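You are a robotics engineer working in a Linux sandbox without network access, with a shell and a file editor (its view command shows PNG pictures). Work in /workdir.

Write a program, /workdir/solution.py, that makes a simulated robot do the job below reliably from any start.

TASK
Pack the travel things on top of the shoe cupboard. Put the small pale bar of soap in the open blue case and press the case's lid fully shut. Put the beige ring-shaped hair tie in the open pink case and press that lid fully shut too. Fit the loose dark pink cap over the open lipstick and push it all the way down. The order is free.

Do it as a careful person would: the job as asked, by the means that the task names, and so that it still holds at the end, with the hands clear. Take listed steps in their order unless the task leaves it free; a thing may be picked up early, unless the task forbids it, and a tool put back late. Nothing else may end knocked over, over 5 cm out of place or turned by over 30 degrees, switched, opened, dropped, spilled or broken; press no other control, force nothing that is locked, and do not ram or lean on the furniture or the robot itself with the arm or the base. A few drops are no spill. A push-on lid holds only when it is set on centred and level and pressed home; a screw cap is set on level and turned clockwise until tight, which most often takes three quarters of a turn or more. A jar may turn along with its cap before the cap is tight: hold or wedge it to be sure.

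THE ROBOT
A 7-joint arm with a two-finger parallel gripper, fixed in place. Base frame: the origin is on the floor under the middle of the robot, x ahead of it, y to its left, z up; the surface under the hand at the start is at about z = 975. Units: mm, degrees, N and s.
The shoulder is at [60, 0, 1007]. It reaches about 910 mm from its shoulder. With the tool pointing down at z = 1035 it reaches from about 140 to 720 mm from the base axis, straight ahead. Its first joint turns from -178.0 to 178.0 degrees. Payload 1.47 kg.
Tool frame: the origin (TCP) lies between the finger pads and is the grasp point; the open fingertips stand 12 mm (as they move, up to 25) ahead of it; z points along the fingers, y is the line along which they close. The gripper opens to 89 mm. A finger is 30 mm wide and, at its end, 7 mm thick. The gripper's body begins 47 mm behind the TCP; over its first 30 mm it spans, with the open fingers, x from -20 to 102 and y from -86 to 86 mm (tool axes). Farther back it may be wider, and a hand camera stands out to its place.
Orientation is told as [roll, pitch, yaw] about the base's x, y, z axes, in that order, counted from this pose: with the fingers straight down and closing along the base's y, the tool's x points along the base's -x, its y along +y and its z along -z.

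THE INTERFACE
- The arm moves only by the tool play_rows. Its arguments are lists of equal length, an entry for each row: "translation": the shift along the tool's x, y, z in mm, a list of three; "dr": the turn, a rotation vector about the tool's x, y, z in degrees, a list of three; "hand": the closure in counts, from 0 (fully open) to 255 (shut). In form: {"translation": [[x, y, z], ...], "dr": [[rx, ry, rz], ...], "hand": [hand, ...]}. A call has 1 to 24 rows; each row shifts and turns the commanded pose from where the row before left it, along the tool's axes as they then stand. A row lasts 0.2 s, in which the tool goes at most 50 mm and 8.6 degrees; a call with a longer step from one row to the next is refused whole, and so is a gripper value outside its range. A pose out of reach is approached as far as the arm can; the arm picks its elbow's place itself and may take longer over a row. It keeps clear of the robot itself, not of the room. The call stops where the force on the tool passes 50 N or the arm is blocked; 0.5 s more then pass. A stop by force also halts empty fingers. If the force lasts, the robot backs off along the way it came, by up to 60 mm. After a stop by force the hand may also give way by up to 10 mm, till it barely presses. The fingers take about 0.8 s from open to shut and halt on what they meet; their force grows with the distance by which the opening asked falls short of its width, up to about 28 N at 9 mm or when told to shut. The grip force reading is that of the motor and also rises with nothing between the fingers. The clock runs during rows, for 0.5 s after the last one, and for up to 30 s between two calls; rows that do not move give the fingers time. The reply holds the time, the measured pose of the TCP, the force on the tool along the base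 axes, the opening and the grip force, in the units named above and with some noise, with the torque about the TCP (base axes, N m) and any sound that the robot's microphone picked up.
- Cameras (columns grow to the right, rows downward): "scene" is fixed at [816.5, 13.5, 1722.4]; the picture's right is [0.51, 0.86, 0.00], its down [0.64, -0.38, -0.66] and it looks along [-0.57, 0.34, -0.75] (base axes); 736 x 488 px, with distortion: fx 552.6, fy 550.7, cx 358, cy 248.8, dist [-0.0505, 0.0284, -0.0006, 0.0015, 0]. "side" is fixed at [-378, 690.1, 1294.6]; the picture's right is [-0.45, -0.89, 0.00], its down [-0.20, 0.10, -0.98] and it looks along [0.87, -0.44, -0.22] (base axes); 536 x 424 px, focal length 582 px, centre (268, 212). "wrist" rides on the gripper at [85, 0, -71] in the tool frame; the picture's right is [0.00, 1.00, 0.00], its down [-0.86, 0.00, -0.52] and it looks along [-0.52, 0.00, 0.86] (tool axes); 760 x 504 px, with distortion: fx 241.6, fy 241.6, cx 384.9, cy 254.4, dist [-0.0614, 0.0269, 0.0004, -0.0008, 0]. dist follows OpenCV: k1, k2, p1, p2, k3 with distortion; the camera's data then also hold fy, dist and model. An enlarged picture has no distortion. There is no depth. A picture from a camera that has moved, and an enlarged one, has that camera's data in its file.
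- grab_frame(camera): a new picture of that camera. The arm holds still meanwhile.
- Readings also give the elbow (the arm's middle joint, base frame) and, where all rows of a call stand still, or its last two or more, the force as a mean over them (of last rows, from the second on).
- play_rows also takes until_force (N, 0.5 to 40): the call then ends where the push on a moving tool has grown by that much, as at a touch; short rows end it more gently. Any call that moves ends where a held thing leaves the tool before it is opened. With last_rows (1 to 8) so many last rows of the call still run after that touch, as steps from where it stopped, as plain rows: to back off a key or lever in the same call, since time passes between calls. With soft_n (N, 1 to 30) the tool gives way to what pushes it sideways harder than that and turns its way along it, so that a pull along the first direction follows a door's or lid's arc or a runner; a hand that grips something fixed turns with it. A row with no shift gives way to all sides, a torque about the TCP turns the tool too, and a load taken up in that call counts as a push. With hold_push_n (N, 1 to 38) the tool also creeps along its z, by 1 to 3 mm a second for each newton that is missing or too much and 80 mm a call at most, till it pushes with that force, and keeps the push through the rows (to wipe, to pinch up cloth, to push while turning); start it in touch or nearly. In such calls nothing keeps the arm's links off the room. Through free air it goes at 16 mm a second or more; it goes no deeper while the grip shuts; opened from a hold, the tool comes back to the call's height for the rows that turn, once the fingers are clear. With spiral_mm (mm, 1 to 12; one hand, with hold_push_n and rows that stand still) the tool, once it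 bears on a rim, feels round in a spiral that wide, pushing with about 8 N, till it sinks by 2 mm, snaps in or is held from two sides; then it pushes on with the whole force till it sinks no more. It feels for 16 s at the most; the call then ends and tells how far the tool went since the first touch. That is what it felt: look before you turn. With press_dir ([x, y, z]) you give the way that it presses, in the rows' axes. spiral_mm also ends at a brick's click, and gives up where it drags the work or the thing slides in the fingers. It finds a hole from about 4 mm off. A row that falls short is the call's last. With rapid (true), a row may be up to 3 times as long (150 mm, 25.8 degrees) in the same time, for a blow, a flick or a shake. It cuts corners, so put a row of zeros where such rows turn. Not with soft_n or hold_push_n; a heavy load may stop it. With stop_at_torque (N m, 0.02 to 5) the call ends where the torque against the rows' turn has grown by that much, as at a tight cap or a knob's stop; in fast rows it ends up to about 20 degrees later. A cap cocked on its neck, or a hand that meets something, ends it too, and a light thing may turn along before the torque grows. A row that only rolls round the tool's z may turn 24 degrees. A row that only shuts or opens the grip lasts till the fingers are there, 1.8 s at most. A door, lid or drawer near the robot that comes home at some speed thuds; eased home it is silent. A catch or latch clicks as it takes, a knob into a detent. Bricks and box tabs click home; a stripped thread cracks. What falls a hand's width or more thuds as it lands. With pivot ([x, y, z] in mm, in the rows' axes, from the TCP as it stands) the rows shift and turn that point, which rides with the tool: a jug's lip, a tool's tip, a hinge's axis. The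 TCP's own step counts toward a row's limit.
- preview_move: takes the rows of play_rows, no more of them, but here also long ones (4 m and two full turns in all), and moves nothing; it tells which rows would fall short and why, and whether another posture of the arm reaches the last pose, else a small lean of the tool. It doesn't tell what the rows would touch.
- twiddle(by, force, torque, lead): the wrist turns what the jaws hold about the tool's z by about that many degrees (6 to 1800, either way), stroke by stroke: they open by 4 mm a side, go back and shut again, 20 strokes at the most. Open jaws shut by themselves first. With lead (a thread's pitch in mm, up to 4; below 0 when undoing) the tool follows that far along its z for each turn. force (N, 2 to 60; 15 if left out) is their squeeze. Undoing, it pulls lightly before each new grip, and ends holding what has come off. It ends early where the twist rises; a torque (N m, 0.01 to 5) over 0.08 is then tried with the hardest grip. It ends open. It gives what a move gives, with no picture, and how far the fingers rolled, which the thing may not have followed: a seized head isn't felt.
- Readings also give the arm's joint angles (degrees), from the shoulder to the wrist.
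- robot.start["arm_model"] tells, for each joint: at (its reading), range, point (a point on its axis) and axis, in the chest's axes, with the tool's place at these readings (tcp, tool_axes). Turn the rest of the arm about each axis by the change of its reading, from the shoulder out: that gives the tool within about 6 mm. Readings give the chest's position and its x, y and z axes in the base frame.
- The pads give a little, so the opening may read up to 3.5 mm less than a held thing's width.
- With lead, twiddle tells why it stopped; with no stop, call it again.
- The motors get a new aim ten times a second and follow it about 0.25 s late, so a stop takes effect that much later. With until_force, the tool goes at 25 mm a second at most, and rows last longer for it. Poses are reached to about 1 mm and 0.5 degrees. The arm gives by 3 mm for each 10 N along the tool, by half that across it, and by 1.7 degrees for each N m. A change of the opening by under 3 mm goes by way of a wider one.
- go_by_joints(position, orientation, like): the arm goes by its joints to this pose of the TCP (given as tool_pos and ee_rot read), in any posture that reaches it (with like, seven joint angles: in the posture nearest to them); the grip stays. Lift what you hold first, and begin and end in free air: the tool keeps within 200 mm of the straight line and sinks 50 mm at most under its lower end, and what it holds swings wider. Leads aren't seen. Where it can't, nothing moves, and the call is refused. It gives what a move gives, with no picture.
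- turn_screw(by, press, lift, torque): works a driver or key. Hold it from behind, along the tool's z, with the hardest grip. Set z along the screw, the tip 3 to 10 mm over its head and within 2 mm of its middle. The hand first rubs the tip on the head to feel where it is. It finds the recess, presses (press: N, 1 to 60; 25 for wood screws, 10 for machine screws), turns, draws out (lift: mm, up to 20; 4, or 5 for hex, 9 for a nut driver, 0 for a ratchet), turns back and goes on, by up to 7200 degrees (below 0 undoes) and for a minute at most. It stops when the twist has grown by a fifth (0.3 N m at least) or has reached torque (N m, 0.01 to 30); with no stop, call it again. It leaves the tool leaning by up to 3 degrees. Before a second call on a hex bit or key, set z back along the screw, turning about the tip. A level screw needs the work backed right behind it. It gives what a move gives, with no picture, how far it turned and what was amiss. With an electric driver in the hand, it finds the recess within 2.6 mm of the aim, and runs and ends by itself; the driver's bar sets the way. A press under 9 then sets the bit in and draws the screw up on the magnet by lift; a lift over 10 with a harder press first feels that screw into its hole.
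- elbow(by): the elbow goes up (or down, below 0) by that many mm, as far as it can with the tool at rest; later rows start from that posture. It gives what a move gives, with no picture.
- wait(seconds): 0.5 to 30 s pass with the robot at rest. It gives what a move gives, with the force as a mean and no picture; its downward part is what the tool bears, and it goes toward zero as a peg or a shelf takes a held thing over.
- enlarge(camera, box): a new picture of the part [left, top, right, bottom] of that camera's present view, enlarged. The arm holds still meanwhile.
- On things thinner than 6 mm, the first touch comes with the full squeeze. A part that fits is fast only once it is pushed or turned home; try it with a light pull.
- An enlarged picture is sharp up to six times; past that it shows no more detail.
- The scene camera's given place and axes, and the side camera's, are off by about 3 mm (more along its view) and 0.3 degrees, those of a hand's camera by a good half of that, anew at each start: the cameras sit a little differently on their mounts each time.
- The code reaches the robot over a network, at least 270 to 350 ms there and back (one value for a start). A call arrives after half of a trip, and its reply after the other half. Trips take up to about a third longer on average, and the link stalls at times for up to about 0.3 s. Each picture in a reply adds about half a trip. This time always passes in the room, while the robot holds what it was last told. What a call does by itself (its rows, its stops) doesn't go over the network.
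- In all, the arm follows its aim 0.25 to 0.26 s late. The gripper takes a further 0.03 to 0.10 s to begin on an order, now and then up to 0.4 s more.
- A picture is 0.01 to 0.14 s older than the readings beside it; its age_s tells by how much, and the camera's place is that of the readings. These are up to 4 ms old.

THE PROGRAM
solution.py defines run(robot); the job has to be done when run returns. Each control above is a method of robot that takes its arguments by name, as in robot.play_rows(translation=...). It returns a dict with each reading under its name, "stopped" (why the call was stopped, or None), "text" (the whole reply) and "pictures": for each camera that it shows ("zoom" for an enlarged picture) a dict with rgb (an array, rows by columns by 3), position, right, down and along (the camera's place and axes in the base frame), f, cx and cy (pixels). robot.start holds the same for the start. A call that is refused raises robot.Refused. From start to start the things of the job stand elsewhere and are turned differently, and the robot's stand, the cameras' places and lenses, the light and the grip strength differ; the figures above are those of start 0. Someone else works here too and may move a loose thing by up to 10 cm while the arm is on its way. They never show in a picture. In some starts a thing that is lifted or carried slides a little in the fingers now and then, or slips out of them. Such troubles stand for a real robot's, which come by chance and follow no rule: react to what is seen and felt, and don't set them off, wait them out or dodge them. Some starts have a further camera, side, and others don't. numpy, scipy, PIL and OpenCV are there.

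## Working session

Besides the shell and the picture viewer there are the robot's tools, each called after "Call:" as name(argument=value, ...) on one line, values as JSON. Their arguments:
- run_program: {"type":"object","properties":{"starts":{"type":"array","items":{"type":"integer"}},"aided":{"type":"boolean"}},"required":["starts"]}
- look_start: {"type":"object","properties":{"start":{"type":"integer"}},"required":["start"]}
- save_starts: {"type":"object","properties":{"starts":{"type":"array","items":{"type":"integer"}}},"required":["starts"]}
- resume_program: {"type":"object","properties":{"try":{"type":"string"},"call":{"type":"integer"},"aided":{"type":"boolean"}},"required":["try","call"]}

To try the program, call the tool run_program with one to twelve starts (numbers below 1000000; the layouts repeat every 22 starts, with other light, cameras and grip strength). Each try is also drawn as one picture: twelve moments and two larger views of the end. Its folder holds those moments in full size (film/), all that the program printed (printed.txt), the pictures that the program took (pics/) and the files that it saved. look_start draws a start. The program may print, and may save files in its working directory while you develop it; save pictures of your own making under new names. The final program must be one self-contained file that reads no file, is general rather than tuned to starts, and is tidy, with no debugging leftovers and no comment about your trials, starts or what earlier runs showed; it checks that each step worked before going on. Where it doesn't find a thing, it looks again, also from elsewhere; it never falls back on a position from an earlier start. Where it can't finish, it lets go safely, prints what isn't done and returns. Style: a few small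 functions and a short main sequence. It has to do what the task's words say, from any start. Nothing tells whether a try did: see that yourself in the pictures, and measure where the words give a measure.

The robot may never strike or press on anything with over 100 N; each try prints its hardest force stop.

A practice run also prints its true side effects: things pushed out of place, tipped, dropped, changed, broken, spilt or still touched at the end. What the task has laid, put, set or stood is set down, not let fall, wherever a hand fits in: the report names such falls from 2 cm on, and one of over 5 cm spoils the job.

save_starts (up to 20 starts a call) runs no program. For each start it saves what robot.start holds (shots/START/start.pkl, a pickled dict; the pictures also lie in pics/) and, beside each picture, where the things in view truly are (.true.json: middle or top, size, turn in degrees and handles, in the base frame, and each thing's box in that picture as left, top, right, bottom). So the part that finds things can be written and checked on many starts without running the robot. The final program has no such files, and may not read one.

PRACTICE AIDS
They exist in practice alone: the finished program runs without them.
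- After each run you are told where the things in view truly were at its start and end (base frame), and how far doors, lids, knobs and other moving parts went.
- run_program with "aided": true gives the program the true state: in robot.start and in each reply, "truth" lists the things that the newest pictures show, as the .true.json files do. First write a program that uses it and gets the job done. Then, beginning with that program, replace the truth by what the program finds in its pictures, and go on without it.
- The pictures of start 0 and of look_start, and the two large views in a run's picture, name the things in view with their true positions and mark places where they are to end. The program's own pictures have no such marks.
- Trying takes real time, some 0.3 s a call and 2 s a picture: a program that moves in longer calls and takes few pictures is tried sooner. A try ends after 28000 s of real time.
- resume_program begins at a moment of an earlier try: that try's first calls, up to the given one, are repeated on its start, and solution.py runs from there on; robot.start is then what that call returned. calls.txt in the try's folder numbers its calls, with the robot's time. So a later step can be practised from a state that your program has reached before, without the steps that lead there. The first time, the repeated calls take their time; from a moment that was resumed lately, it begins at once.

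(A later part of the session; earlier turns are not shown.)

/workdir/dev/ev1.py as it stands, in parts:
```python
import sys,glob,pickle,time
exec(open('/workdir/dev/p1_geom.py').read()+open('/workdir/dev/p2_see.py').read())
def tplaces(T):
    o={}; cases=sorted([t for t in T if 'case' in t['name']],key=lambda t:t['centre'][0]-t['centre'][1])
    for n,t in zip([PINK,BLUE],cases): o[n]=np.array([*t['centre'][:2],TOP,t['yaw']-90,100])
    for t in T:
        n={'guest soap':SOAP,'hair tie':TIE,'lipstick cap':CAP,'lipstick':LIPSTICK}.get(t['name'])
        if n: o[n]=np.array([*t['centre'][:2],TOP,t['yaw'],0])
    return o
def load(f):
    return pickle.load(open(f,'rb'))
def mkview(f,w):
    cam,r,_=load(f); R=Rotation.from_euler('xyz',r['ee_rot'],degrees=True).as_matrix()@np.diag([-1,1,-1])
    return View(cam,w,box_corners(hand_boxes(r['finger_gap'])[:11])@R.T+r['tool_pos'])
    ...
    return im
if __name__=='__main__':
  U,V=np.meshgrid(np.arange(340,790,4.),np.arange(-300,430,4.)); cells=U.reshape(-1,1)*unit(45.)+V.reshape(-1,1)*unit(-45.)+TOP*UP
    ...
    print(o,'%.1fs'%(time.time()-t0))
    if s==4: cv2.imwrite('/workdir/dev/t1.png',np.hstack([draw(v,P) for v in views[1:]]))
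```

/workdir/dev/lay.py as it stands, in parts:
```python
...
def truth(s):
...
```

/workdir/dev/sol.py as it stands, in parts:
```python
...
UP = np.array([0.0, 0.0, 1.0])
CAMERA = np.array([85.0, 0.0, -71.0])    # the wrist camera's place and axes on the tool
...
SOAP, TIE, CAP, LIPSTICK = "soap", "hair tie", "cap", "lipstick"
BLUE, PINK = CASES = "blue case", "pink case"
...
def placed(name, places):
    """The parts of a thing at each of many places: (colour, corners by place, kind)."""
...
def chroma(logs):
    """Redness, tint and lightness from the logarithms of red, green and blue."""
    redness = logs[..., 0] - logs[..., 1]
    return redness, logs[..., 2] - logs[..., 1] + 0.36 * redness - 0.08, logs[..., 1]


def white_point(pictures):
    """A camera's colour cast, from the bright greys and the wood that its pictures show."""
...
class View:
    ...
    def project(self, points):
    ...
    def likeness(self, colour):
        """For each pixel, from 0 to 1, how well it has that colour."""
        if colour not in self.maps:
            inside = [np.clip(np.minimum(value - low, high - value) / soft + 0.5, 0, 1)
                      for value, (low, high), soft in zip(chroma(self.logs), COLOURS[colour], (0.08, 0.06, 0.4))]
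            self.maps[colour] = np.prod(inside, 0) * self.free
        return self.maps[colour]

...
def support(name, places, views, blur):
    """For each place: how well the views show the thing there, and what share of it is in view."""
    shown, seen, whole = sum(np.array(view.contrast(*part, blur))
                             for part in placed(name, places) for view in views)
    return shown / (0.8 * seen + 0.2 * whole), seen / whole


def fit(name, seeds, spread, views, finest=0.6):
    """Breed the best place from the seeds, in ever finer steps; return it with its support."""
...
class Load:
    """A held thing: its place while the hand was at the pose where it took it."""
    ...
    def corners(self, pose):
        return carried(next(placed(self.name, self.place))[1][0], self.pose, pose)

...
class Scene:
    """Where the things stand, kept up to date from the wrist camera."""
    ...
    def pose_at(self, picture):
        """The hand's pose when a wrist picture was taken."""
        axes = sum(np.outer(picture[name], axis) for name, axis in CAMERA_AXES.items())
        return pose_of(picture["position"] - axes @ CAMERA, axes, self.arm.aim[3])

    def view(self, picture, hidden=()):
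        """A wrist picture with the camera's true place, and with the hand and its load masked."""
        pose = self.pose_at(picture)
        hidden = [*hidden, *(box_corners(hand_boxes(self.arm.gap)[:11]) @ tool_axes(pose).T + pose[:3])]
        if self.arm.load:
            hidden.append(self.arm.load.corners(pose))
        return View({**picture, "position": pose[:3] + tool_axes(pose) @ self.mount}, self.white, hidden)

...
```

Call:
run_program(starts=[1,2], aided=true)

```text
start 1: the program ran to its end; ended at 338 s after 198 calls; force stops 0; side effects: bench lipstick/cap is still touched; picture: runs/008_start1/film.png
truly, at the start (base frame, mm): guest soap middle [563.0, 333.0, 984.0], turned 6.0 degrees; travel soap case top [541.0, 163.0, 978.0], turned 163.0 degrees; travel soap case lid middle [529.0, 125.0, 1047.0], turned to 100.0 degrees (shut 0.0, open 140.0); hair tie middle [474.0, 320.0, 978.0], turned -46.0 degrees; travel soap case top [318.0, 356.0, 978.0], turned 39.0 degrees; travel soap case lid middle [293.0, 388.0, 1047.0], turned to 100.0 degrees (shut 0.0, open 140.0); lipstick middle [444.0, 273.0, 1008.0], turned -165.0 degrees; travel soap case middle [318.0, 356.0, 993.0], turned 39.0 degrees; travel soap case middle [541.0, 163.0, 993.0], turned 163.0 degrees
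truly, at the end (base frame, mm): guest soap middle [539.0, 162.0, 988.0], turned -17.0 degrees; travel soap case top [541.0, 164.0, 978.0], turned 163.0 degrees; travel soap case lid middle [541.0, 164.0, 1014.0], turned to -0.0 degrees (shut 0.0, open 140.0); hair tie middle [322.0, 359.0, 982.0], turned -138.0 degrees; travel soap case top [320.0, 357.0, 978.0], turned 38.0 degrees; travel soap case lid middle [320.0, 357.0, 1014.0], turned to -0.0 degrees (shut 0.0, open 140.0); lipstick middle [444.0, 273.0, 1008.0], turned -165.0 degrees; lipstick cap middle [495.0, 340.0, 1207.0], turned -135.0 degrees; travel soap case middle [320.0, 357.0, 993.0], turned 38.0 degrees; travel soap case middle [541.0, 164.0, 993.0], turned 163.0 degrees; leather shoe middle [290.0, 573.0, 1009.0], turned 45.0 degrees
truly, parts that move: travel soap case lid turns from 0 (shut) to 140 (open) degrees: 100 at the start, -0 to 100 on the way, -0 at the end; travel soap case lid turns from 0 (shut) to 140 (open) degrees: 100 at the start, 100 to 100 on the way, 100 at the end; travel soap case lid turns from 0 (shut) to 140 (open) degrees: 100 at the start, 100 to 100 on the way, 100 at the end; travel soap case lid turns from 0 (shut) to 140 (open) degrees: 12.1 at the start, 12.1 to 12.1 on the way, 12.1 at the end; travel soap case lid turns from 0 (shut) to 140 (open) degrees: -0 at the start, -0 to -0 on the way, -0 at the end
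the hair tie in the shut pink case: the fingers missed the hair tie
the cap on the lipstick: there is no room for the hand at the cap
the cap on the lipstick: the lipstick is not under the cap
the cap on the lipstick: the lipstick is not under the cap
stuck with load

start 2: the program ran to its end; ended at 142 s after 77 calls; force stops 0; side effects: bench lipstick/cap tipped; picture: runs/008_start2/film.png
truly, at the start (base frame, mm): guest soap middle [594.0, 184.0, 984.0], turned -154.0 degrees; travel soap case top [489.0, 105.0, 978.0], turned -146.0 degrees; travel soap case lid middle [511.0, 72.0, 1047.0], turned to 100.0 degrees (shut 0.0, open 140.0); hair tie middle [433.0, 300.0, 978.0], turned 121.0 degrees; travel soap case top [251.0, 296.0, 978.0], turned 146.0 degrees; travel soap case lid middle [228.0, 263.0, 1047.0], turned to 100.0 degrees (shut 0.0, open 140.0); lipstick middle [332.0, 315.0, 1008.0], turned 87.0 degrees; travel soap case middle [251.0, 296.0, 993.0], turned 146.0 degrees; leather shoe middle [188.0, 584.0, 1009.0], turned 45.0 degrees; lipstick cap middle [421.0, 436.0, 996.0], turned -135.0 degrees
truly, at the end (base frame, mm): guest soap middle [657.0, 192.0, 984.0], turned -152.0 degrees; travel soap case top [489.0, 105.0, 978.0], turned -146.0 degrees; travel soap case lid middle [511.0, 72.0, 1047.0], turned to 100.0 degrees (shut 0.0, open 140.0); hair tie middle [435.0, 302.0, 978.0], turned 106.0 degrees; travel soap case top [251.0, 296.0, 978.0], turned 146.0 degrees; travel soap case lid middle [228.0, 263.0, 1047.0], turned to 100.0 degrees (shut 0.0, open 140.0); lipstick middle [332.0, 315.0, 1008.0], turned 87.0 degrees; travel soap case middle [251.0, 296.0, 993.0], turned 146.0 degrees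; lipstick cap middle [446.0, 265.0, 985.0], turned -107.0 degrees; travel soap case middle [489.0, 105.0, 993.0], turned -146.0 degrees; leather shoe middle [188.0, 584.0, 1009.0], turned 45.0 degrees
truly, parts that move: travel soap case lid turns from 0 (shut) to 140 (open) degrees: 100 at the start, 100 to 100 on the way, 100 at the end; travel soap case lid turns from 0 (shut) to 140 (open) degrees: 100 at the start, 100 to 100 on the way, 100 at the end
the soap in the shut blue case: the fingers met something above the soap
the hair tie in the shut pink case: the hair tie slipped out of the fingers
the cap on the lipstick: the lipstick is not under the cap
the cap on the lipstick: the cap slipped out of the fingers
^^
  File "solution.py", line 479, in survey
    views = [self.view(picture) for picture in self.sweep(depth, lean)]
                                               ~~~~~~~~~~^^^^^^^^^^^^^
  File "solution.py", line 443, in sweep
    self.arm.go(raised(hand_pose(point, top.facing, lean), 1225))
    ~~~~~~~~~~~^^^^^^^^^^^^^^^^^^^^^^^^^^^^^^^^^^^^^^^^^^^^^^^^^^
  File "solution.py", line 366, in go
    raise Setback(f"the arm was stopped: {self.reading['stopped']}")
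<run_path>.Setback: the arm was stopped: stopped in row 1: the held thing left the tool; the commanded pose is now the measured one
```

```bash
cd /workdir; cat > dev/lg.sh <<'E'
#!/bin/sh
# short log: no plain moves
grep -v -E '^ *[0-9]+ +[0-9.]+     \. [^!]*$' "$@" | cut -c1-230
E
chmod +x dev/lg.sh; dev/lg.sh runs/008_start2/log.txt | head -90
```

```text
  9   13.2   fit open pads 3 0.68 [2.3, 1.3, 2.0, 0.0, 0.0] 
  9   13.2   fit blue case 3 0.50 [491.0, 105.6, 975.0, 122.9, 100.0] 
  9   13.2   fit pink case 3 0.41 [253.2, 298.1, 975.0, 55.1, 100.0] 
  9   13.2   fit cap 3 0.59 [422.0, 436.1, 975.0, 305.8, 0.0] err 1.0 0 (old)
  9   13.2   fit lipstick 3 0.39 [333.3, 316.2, 975.0, 308.5, 0.0] err 1.8 0
  9   13.2   fit soap 3 0.77 [594.9, 184.6, 975.0, 25.9, 0.0] err 1.1 -0
  9   13.2   fit hair tie 3 0.76 [433.8, 300.2, 975.0, 17.8, 0.0] err 0.8 0
  9   13.2 top 45.00 295 [-672, 312] mount [-2.3, -1.3, -2.0] white [10.7, 10.2, 9.2] clutter 744
  9   13.2 == pick soap
 12   22.2   fit soap 1 0.84 [595.0, 182.3, 975.0, 26.4, 0.0] err 2.0 0
 12   22.2   fit blue case 1 0.59 [489.6, 104.3, 975.0, 124.9, 100.0] err 0.9 1
 12   22.2   fit hair tie 1 0.76 [433.7, 297.7, 975.0, 249.5, 0.0] err 2.4 0
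 13   24.6 plan soap [595.0, 182.3, 1002.6, -63.6, 0.0, -0.0] rel -82.37 0 53
 16   34.2     . 4 {'until_force': 3} [594.5, 182.4, 1010.7] F [-0.5, -1.0, 1.1] g 71.20 0.10 j 87.80 76.70 !! stopped in row 3: the force on the tool changed by as much as was asked; the commanded pose now lies on the row's line,
 16   34.2   lowered 8.08
 16   34.2 SETBACK pick the fingers met something above the soap
 16   34.2 == recover
 17   36.0 SURVEY
 21   42.0   TRUTH soap [594.0, 184.0, 984.0, -154.0, 0.0] -> [657.0, 192.0, 984.0, -152.0, 0.0]
 27   49.6   fit blue case 3 0.41 [490.8, 105.4, 975.0, 123.6, 100.0] err 1.8 -0
 27   49.6   fit pink case 3 0.39 [252.2, 296.9, 975.0, 56.7, 100.0] err 1.5 1
 27   49.6   fit cap 3 0.61 [421.9, 435.9, 975.0, 293.1, 0.0] err 0.9 0
 27   49.6   fit lipstick 3 0.36 [334.0, 315.5, 975.0, 216.7, 0.0] err 2.1 0
 27   49.6   fit soap 3 0.63 [658.3, 192.3, 975.0, 207.4, 0.0] err 1.3 -1
 27   49.6   fit hair tie 3 0.70 [433.7, 300.4, 975.0, 269.6, 0.0] err 0.9 0
 27   49.6 == pick hair tie
 30   56.3   fit hair tie 1 0.66 [433.8, 300.3, 975.0, 269.7, 0.0] err 0.9 0
 30   56.3   fit blue case 1 0.51 [489.2, 106.0, 975.0, 125.1, 100.0] err 1.0 1
 30   56.3   fit cap 1 0.69 [422.3, 435.4, 975.0, 259.9, 0.0] err 1.4 0
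 31   58.7 plan hair tie [433.8, 300.3, 999.2, 40.0, 0.0, 0.0] rel 1.23 0 45
 34   68.6   lowered 1.83
 35   70.9 == put_in pink case
 36   72.7     . 11  [434.6, 299.7, 1047.8] F [-0.5, -0.2, 2.6] g 31.70 0.00 j 104.50 -1.20 !! stopped in row 3: the held thing left the tool; the commanded pose is now the measured one
 36   72.7 SETBACK approach the hair tie slipped out of the fingers
 36   72.7 == recover
 37   74.6 SURVEY
 41   79.2   TRUTH hair tie [433.0, 300.0, 978.0, 121.0, 0.0] -> [435.0, 302.0, 978.0, 106.0, 0.0]
 47   86.5   fit blue case 3 0.42 [490.1, 105.8, 975.0, 123.7, 100.0] err 1.4 -0
 47   86.5   fit pink case 3 0.39 [252.0, 297.2, 975.0, 57.4, 100.0] err 1.6 1
 47   86.5   fit cap 3 0.62 [421.9, 436.1, 975.0, 58.0, 0.0] err 0.9 0
 47   86.5   fit lipstick 3 0.36 [334.5, 315.2, 975.0, 99.3, 0.0] err 2.5 0
 47   86.5   fit soap 3 0.65 [657.9, 192.3, 975.0, 29.7, 0.0] err 0.9 2
 47   86.5   fit hair tie 3 0.71 [436.1, 302.2, 975.0, 202.1, 0.0] err 1.1 0
 47   86.5 == cap_lipstick
 47   86.5 == pick cap
 50   94.7   fit cap 1 0.48 [421.0, 436.6, 975.0, 160.6, 0.0] err 0.6 0
 50   94.7   fit pink case 1 0.32 [250.8, 295.7, 975.0, 55.3, 100.0] err 0.4 -1
 50   94.7   fit lipstick 1 0.50 [332.7, 317.3, 975.0, 245.9, 0.0] err 2.4 0
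 50   94.7   fit hair tie 1 0.61 [435.4, 304.3, 975.0, 138.8, 0.0] err 2.3 0
 51   96.8 plan cap [421.0, 436.6, 1017.0, 100.0, -0.0, 0.0] rel 49.58 0 21
 54  106.0   lowered -0.40
 58  112.5   inhand cap 0.64 shift [-2.9, -0.3, 0.0] true centre [-1.0, 0.1, -21.0] tilt 0.00
 58  112.5   fit lipstick 1 0.35 [332.8, 317.9, 975.0, 254.0, 0.0] err 3.0 0
 58  112.5   fit pink case 1 0.45 [250.6, 296.1, 975.0, 56.0, 100.0] err 0.4 0
 58  112.5   fit hair tie 1 0.78 [435.0, 302.6, 975.0, 318.5, 0.0] err 0.6 0
 59  114.7 plan lipstick [332.9, 320.9, 1046.0, 94.0, -0.0, 0.0] rel 44.41
 61  119.0   lowered 1.10
 64  120.3   inhand cap 0.63 shift [0.3, 0.7, 0.0] true centre [2.1, 0.8, -20.9] tilt 0.00
 64  120.3   fit sleeve 1 0.04 [332.9, 315.1, 975.0, 254.0, 0.0] err 0.9 0
 64  120.3 SETBACK cap_offset the lipstick is not under the cap
 64  120.3 == recover
 65  123.4 SURVEY
 75  135.3   fit blue case 3 0.40 [490.3, 105.5, 975.0, 123.7, 100.0] err 1.4 -0
 75  135.3   fit pink case 3 0.36 [252.0, 297.2, 975.0, 57.6, 100.0] err 1.6 2
 75  135.3   fit lipstick 3 0.35 [334.4, 315.1, 975.0, 111.7, 0.0] err 2.4 0
 75  135.3   fit soap 3 0.65 [658.3, 192.2, 975.0, 29.9, 0.0] err 1.4 2
 75  135.3   fit hair tie 3 0.72 [436.2, 302.3, 975.0, 122.7, 0.0] err 1.2 0
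 75  135.3 == cap_lipstick
 76  141.1     . 9  [336.0, 315.8, 1140.5] F [-0.4, 0.4, 0.1] g 9.90 0.80 j 98.90 2.80 !! heard: thud
 76  141.1 SETBACK approach the cap slipped out of the fingers
 76  141.1 == recover
 76  141.1 SURVEY
 77  142.2     . 5  [334.1, 317.7, 1141.1] F [-0.6, 1.3, 0.2] g 7.50 0.10 j 98.80 2.70 !! stopped in row 1: the held thing left the tool; the commanded pose is now the measured one
 77  142.2 SETBACK survey the arm was stopped: stopped in row 1: the held thing left the tool; the commanded pose is now the measured one
 77  142.2 CRASH Traceback (most recent call last):
  File "solution.py", line 833, in run
    step()
    ~~~~^^
  File "solution.py", line 828, in <lambda>
    "the cap on the lipstick": lambda: cap_lipstick(scene)}
                                       ~~~~~~~~~~~~^^^^^^^
  File "solution.py", line 888, in w
    try: r = f(*a, **k)
             ~^^^^^^^^^
  File "solution.py", line 793, in cap_lipstick
    home, = approach(scene, LIPSTICK, lambda: plan_lay(scene, arm.load))
            ~~~~~~~~^^^^^^^^^^^^^^^^^^^^^^^^^^^^^^^^^^^^^^^^^^^^^^^^^^^^
  File "solution.py", line 888, in w
    try: r = f(*a, **k)
             ~^^^^^^^^^
```

View /workdir/runs/008_start2/film.png

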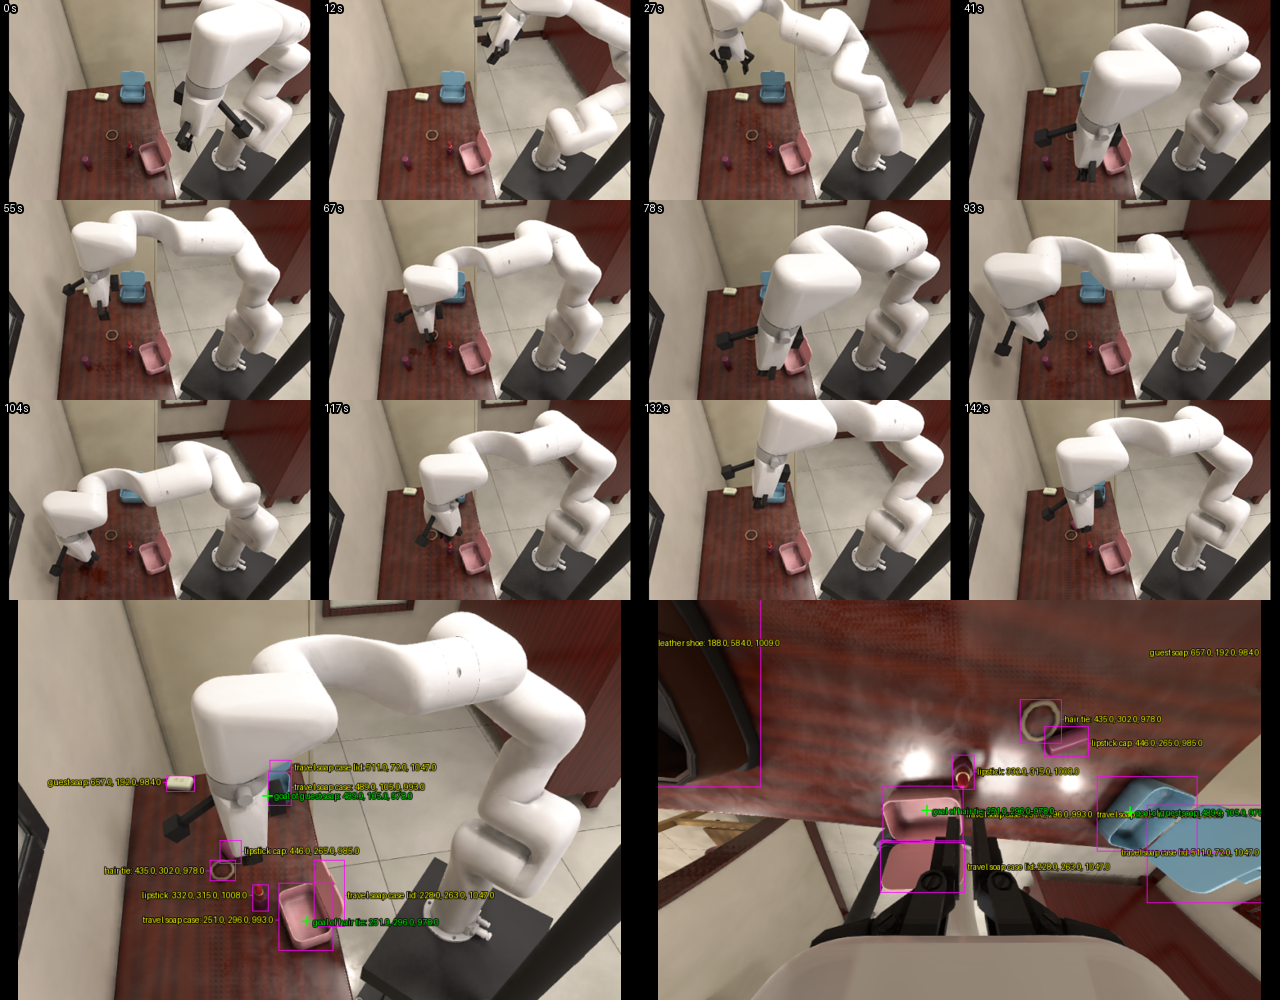

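```bash
cd /workdir; cat > dev/vw.py <<'E'
import sys,pickle; sys.path.insert(0,'/workdir/dev')
from sol import *
def get(f):
    p,st,T=pickle.load(open(f,'rb')); p['rgb']=cv2.imdecode(p['rgb'],1)
    class A: pass
    sc=Scene.__new__(Scene); sc.arm=A(); sc.arm.gap=st['gap']; sc.arm.aim=st['aim']; sc.arm.load=None; sc.white=st['white'] if st['white'] is not None else np.ones(3); sc.mount=st['mount'] if st['mount'] is not None else CAMERA; sc.places=st['places']; sc.stowed=set()
    if st['load']: sc.arm.load=Load.__new__(Load); vars(sc.arm.load).update(st['load'])
    return p,sc,T
def outline(im,v,c,col=(0,255,0)): cv2.polylines(im,[(cv2.convexHull(v.project(c).astype(np.float32))*16).astype(np.int32)],True,col,1,cv2.LINE_AA,4)
def tile(ims,n,W,out='/workdir/dev/t1.png'):
    ims=[cv2.resize(i,(W,int(W*504/760)),interpolation=cv2.INTER_AREA) for i in ims]
    while len(ims)%n: ims.append(ims[0]*0)
    cv2.imwrite(out,np.vstack([np.hstack(ims[i:i+n]) for i in range(0,len(ims),n)]))
if __name__=='__main__':
    ims=[]
    for f in sys.argv[3:]:
        p,sc,T=get(f); im=p['rgb'][:,:,::-1].copy(); v=sc.view(p); ld=sc.arm.load
        for n,pl in sc.places.items():
            if ld and ld.name==n: outline(im,v,ld.corners(sc.pose_at(p)),(255,255,0))
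            elif np.linalg.norm(pl[:2]-v.eye[:2])<300:
                for _,c,_ in placed(n,pl): outline(im,v,c[0])
        cv2.putText(im,f[-16:-3],(4,24),0,0.8,(0,255,255),2); ims.append(im)
    tile(ims,int(sys.argv[1]),int(sys.argv[2]))
E
python - <<'E'
import sys; sys.path.insert(0,'/workdir/dev')
from vw import *
import glob
ims=[]
for f in ['/workdir/runs/008_start2/v064.pk']+[f for f in sorted(glob.glob('/workdir/runs/008_start1/v*.pk')) if 'dist' not in pickle.load(open(f,'rb'))[0]][:1]:
    p,sc,T=get(f); v=sc.view(p); im=p['rgb'][:,:,::-1].copy(); outline(im,v,sc.arm.load.corners(sc.pose_at(p)),(255,255,0))
    a,c,y=chroma(v.logs); ims+=[im,(np.dstack([v.likeness('gold'),v.free*.3,v.likeness('plum')])*255).astype(np.uint8)]
tile(ims,2,760)
E
cat > dev/ev6.py <<'E'
import sys; sys.path.insert(0,'/workdir/dev')
from ev1 import *
for s in (2,3,6,9,11,12):
  d=f'/workdir/runs/007_start{s}'; T=tplaces(load(d+'/truth.pk')); w=white_point([load(f'{d}/survey{i}.pkl')[0] for i in range(3)]); o=f'{s}'
  for mode in (0,1):
    A=[];b=[]
    for f in sorted(glob.glob(d+'/near*.pkl')):
        v=mkview(f,w); r=load(f)[1]; R=Rotation.from_euler('xyz',r['ee_rot'],degrees=True).as_matrix()@np.diag([-1,1,-1])
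        if mode: v.eye=R@CAMERA+r['tool_pos']
        for n,h in [(SOAP,9),(TIE,3),(CAP,25),(BLUE,40),(PINK,40)]:
            if n not in T or support(n,T[n][None],[v],1)[1][0]<0.9 or np.linalg.norm(T[n][:3]-v.eye)>320: continue
            p,sc=fit(n,T[n],np.array([4,4,0,4,0]),[v])
            if sc<0.35: continue
            ray=T[n][:3]+h*UP-v.eye; M=(np.eye(3)-np.outer(ray,UP)/ray[2])[:2]
            A.append(np.hstack([M@R,np.eye(2)])); b.append((T[n]-p)[:2])
    A=np.vstack(A);b=np.hstack(b); x=np.linalg.lstsq(A,b,rcond=None)[0]; o+=f' | {"read" if mode else "cam"} {x.round(1)} rms {(A@x-b).std():.2f}'
  print(o)
E
python dev/ev6.py; dev/lg.sh runs/008_start1/log.txt | grep -v " fit " | head -60 | cut -c1-170
```

```text
2 | cam [-3.3 -1.  -2.8 -0.4  0.7] rms 0.44 | read [-1.9 -1.1 -1.5  0.2  0.1] rms 0.42
3 | cam [-2.3 -1.1  0.5  0.2  1.1] rms 0.59 | read [-2.2 -1.2  1.3  0.4  0.3] rms 0.73
6 | cam [ 4.5 -0.2 -2.9  1.4  0. ] rms 1.02 | read [ 4.4 -0.2 -2.4  0.6  0.4] rms 0.90
9 | cam [ 1.2 -0.   0.7  0.1 -0.5] rms 0.56 | read [ 1.3 -0.1  1.5 -0.6 -0.2] rms 0.54
11 | cam [ 1.5  1.3 -2.9  1.2 -0.2] rms 0.51 | read [ 1.6  1.4 -2.3  0.5  0.3] rms 0.53
12 | cam [ 0.6 -0.8 -1.2  1.   1. ] rms 0.59 | read [ 0.8 -1.1 -0.7  0.2  0.3] rms 0.58
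  9   12.6 top 45.00 395 [-624, 312] mount [-1.0, 0.4, 0.6] white [10.4, 10.3, 9.3] clutter 612
  9   12.6 == pick soap
 13   24.7 plan soap [563.4, 332.5, 1002.6, 95.1, -0.0, 0.0] rel 61.67 0 53
 16   34.3   lowered 0.48
 17   36.5 == put_in blue case
 20   41.0   inhand soap 0.58 shift [0.6, -0.4, 0.0] true centre [1.1, -0.0, -8.4] tilt 0.00
 21   42.9 plan blue case [539.4, 160.3, 1006.5, 73.0, 0.0, 0.0] rel 54.50
 23   50.6     . 8 {'until_force': 2} [537.7, 159.8, 1007.6] F [-1.5, 0.2, 0.4] g 53.00 26.00 j 103.90 -54.10 !! stopped in row 5: the force on the tool changed by as muc
 23   50.6   lowered 1.07
 25   55.4 == check_inside soap blue case
 28   58.0   TRUTH soap [542.0, 165.0, 1121.0, -18.0, 0.0] -> [538.0, 162.0, 988.0, -17.0, 0.0]
 28   58.0 == shut_lid blue case
 33   66.6 plan blue case [518.1, 90.2, 1089.2, 73.4, 0.0, 0.0] rel 62.29
 35   70.9   lowered 0.59
 37   80.3     . 16 {'until_force': 10} [540.9, 169.5, 1040.2] F [-0.9, 0.0, 2.2] g 0.10 20.40 j 97.50 -54.00 !! heard: click stopped in row 15: the force on the tool cha
 38   81.3   pressed to 1040.20
 39   83.1 == pick hair tie
 43   89.6 plan hair tie [472.8, 320.0, 999.2, 70.0, 0.0, 0.0] rel 32.22 0 45
 46   99.7   lowered 0.43
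 48  104.0 SETBACK pick the fingers missed the hair tie
 48  104.0 == recover
 49  105.9 SURVEY
 58  116.5 == cap_lipstick
 58  116.5 == pick cap
 58  116.5 SETBACK approach there is no room for the hand at the cap
 58  116.5 == recover
 58  116.5 SURVEY
 68  132.5 == pick hair tie
 72  144.1 plan hair tie [471.1, 320.6, 999.2, 40.0, 0.0, 0.0] rel 2.05 0 45
 75  153.8   lowered -1.57
 76  156.0 == put_in pink case
 79  162.1   inhand hair tie 0.49 shift [0.1, 1.8, 0.0] true centre [1.0, 0.4, -3.0] tilt 5.00
 80  164.7 plan pink case [321.0, 357.1, 1003.0, -52.2, -3.1, 3.9] rel -106.00
 82  172.7     . 8 {'until_force': 2} [321.6, 357.4, 1004.6] F [-0.2, -1.1, -0.8] g 39.50 23.40 j 119.10 100.90 !! stopped in row 6: the force on the tool changed by as m
 82  172.7   lowered 1.64
 84  177.5 == check_inside hair tie pink case
 87  180.0   TRUTH hair tie [319.0, 358.0, 1117.0, -142.0, 5.0] -> [321.0, 359.0, 982.0, -138.0, 0.0]
 87  180.0 == shut_lid pink case
 92  188.8 plan pink case [270.4, 419.9, 1089.2, -52.0, 0.0, -0.0] rel -115.40
 94  193.0   lowered 0.59
 96  202.5     . 16 {'until_force': 10} [322.6, 354.8, 1040.5] F [-0.4, 0.0, 0.6] g 0.00 19.10 j 113.70 104.10 !! heard: click stopped in row 15: the force on the tool ch
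 97  203.5   pressed to 1040.50
 98  205.3 == cap_lipstick
 98  205.3 == pick cap
105  216.4 plan cap [521.4, 423.7, 1018.1, 30.0, 4.3, 2.5] rel -12.56 5 21
108  224.2   lowered -0.83
112  229.2   inhand cap 0.60 shift [-0.5, -0.4, -0.0] true centre [2.9, 0.3, -20.7] tilt 0.00
112  229.2 SURVEY
124  246.8     . 10  [479.1, 352.1, 1222.5] F [0.5, -0.7, -0.1] g 20.30 25.70 j 23.40 -4.40 !! out of reach, approached as far as the arm can: row 4 (row 4: the arm is st
127  249.4     . 2  [477.8, 353.2, 1222.1] F [0.1, 0.0, 0.5] g 20.30 25.90 j 25.20 -4.30 !! out of reach, approached as far as the arm can: row 1 (row 1: the arm is stret
130  252.2     . 4  [479.5, 352.3, 1222.0] F [0.8, -0.2, -0.5] g 20.30 26.20 j 25.20 -4.50 !! out of reach, approached as far as the arm can: row 1 (row 1: the arm is str
135  258.4   inhand cap 0.59 shift [-0.6, 0.7, -0.0] true centre [2.0, 0.3, -20.9] tilt 0.00
136  260.2 plan lipstick [442.2, 271.9, 1046.6, 43.4, 3.6, 3.4] rel 8.01
138  263.0   lowered 0.06
141  264.3   inhand cap 0.64 shift [0.2, -0.6, 0.0] true centre [3.1, -0.1, -21.6] tilt 0.00
141  264.3 SETBACK cap_offset the lipstick is not under the cap
141  264.3 == recover
142  267.3 SURVEY
154  283.9     . 10  [473.6, 363.8, 1225.4] F [0.0, 0.5, -0.1] g 20.30 25.70 j 21.50 -4.20 !! out of reach, approached as far as the arm can: row 5 (row 5: the arm is str
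157  286.6     . 2  [473.5, 364.6, 1224.4] F [-0.6, 0.2, 0.3] g 20.30 26.50 j 21.50 -4.10 !! out of reach, approached as far as the arm can: row 1 (row 1: the arm is stre
```

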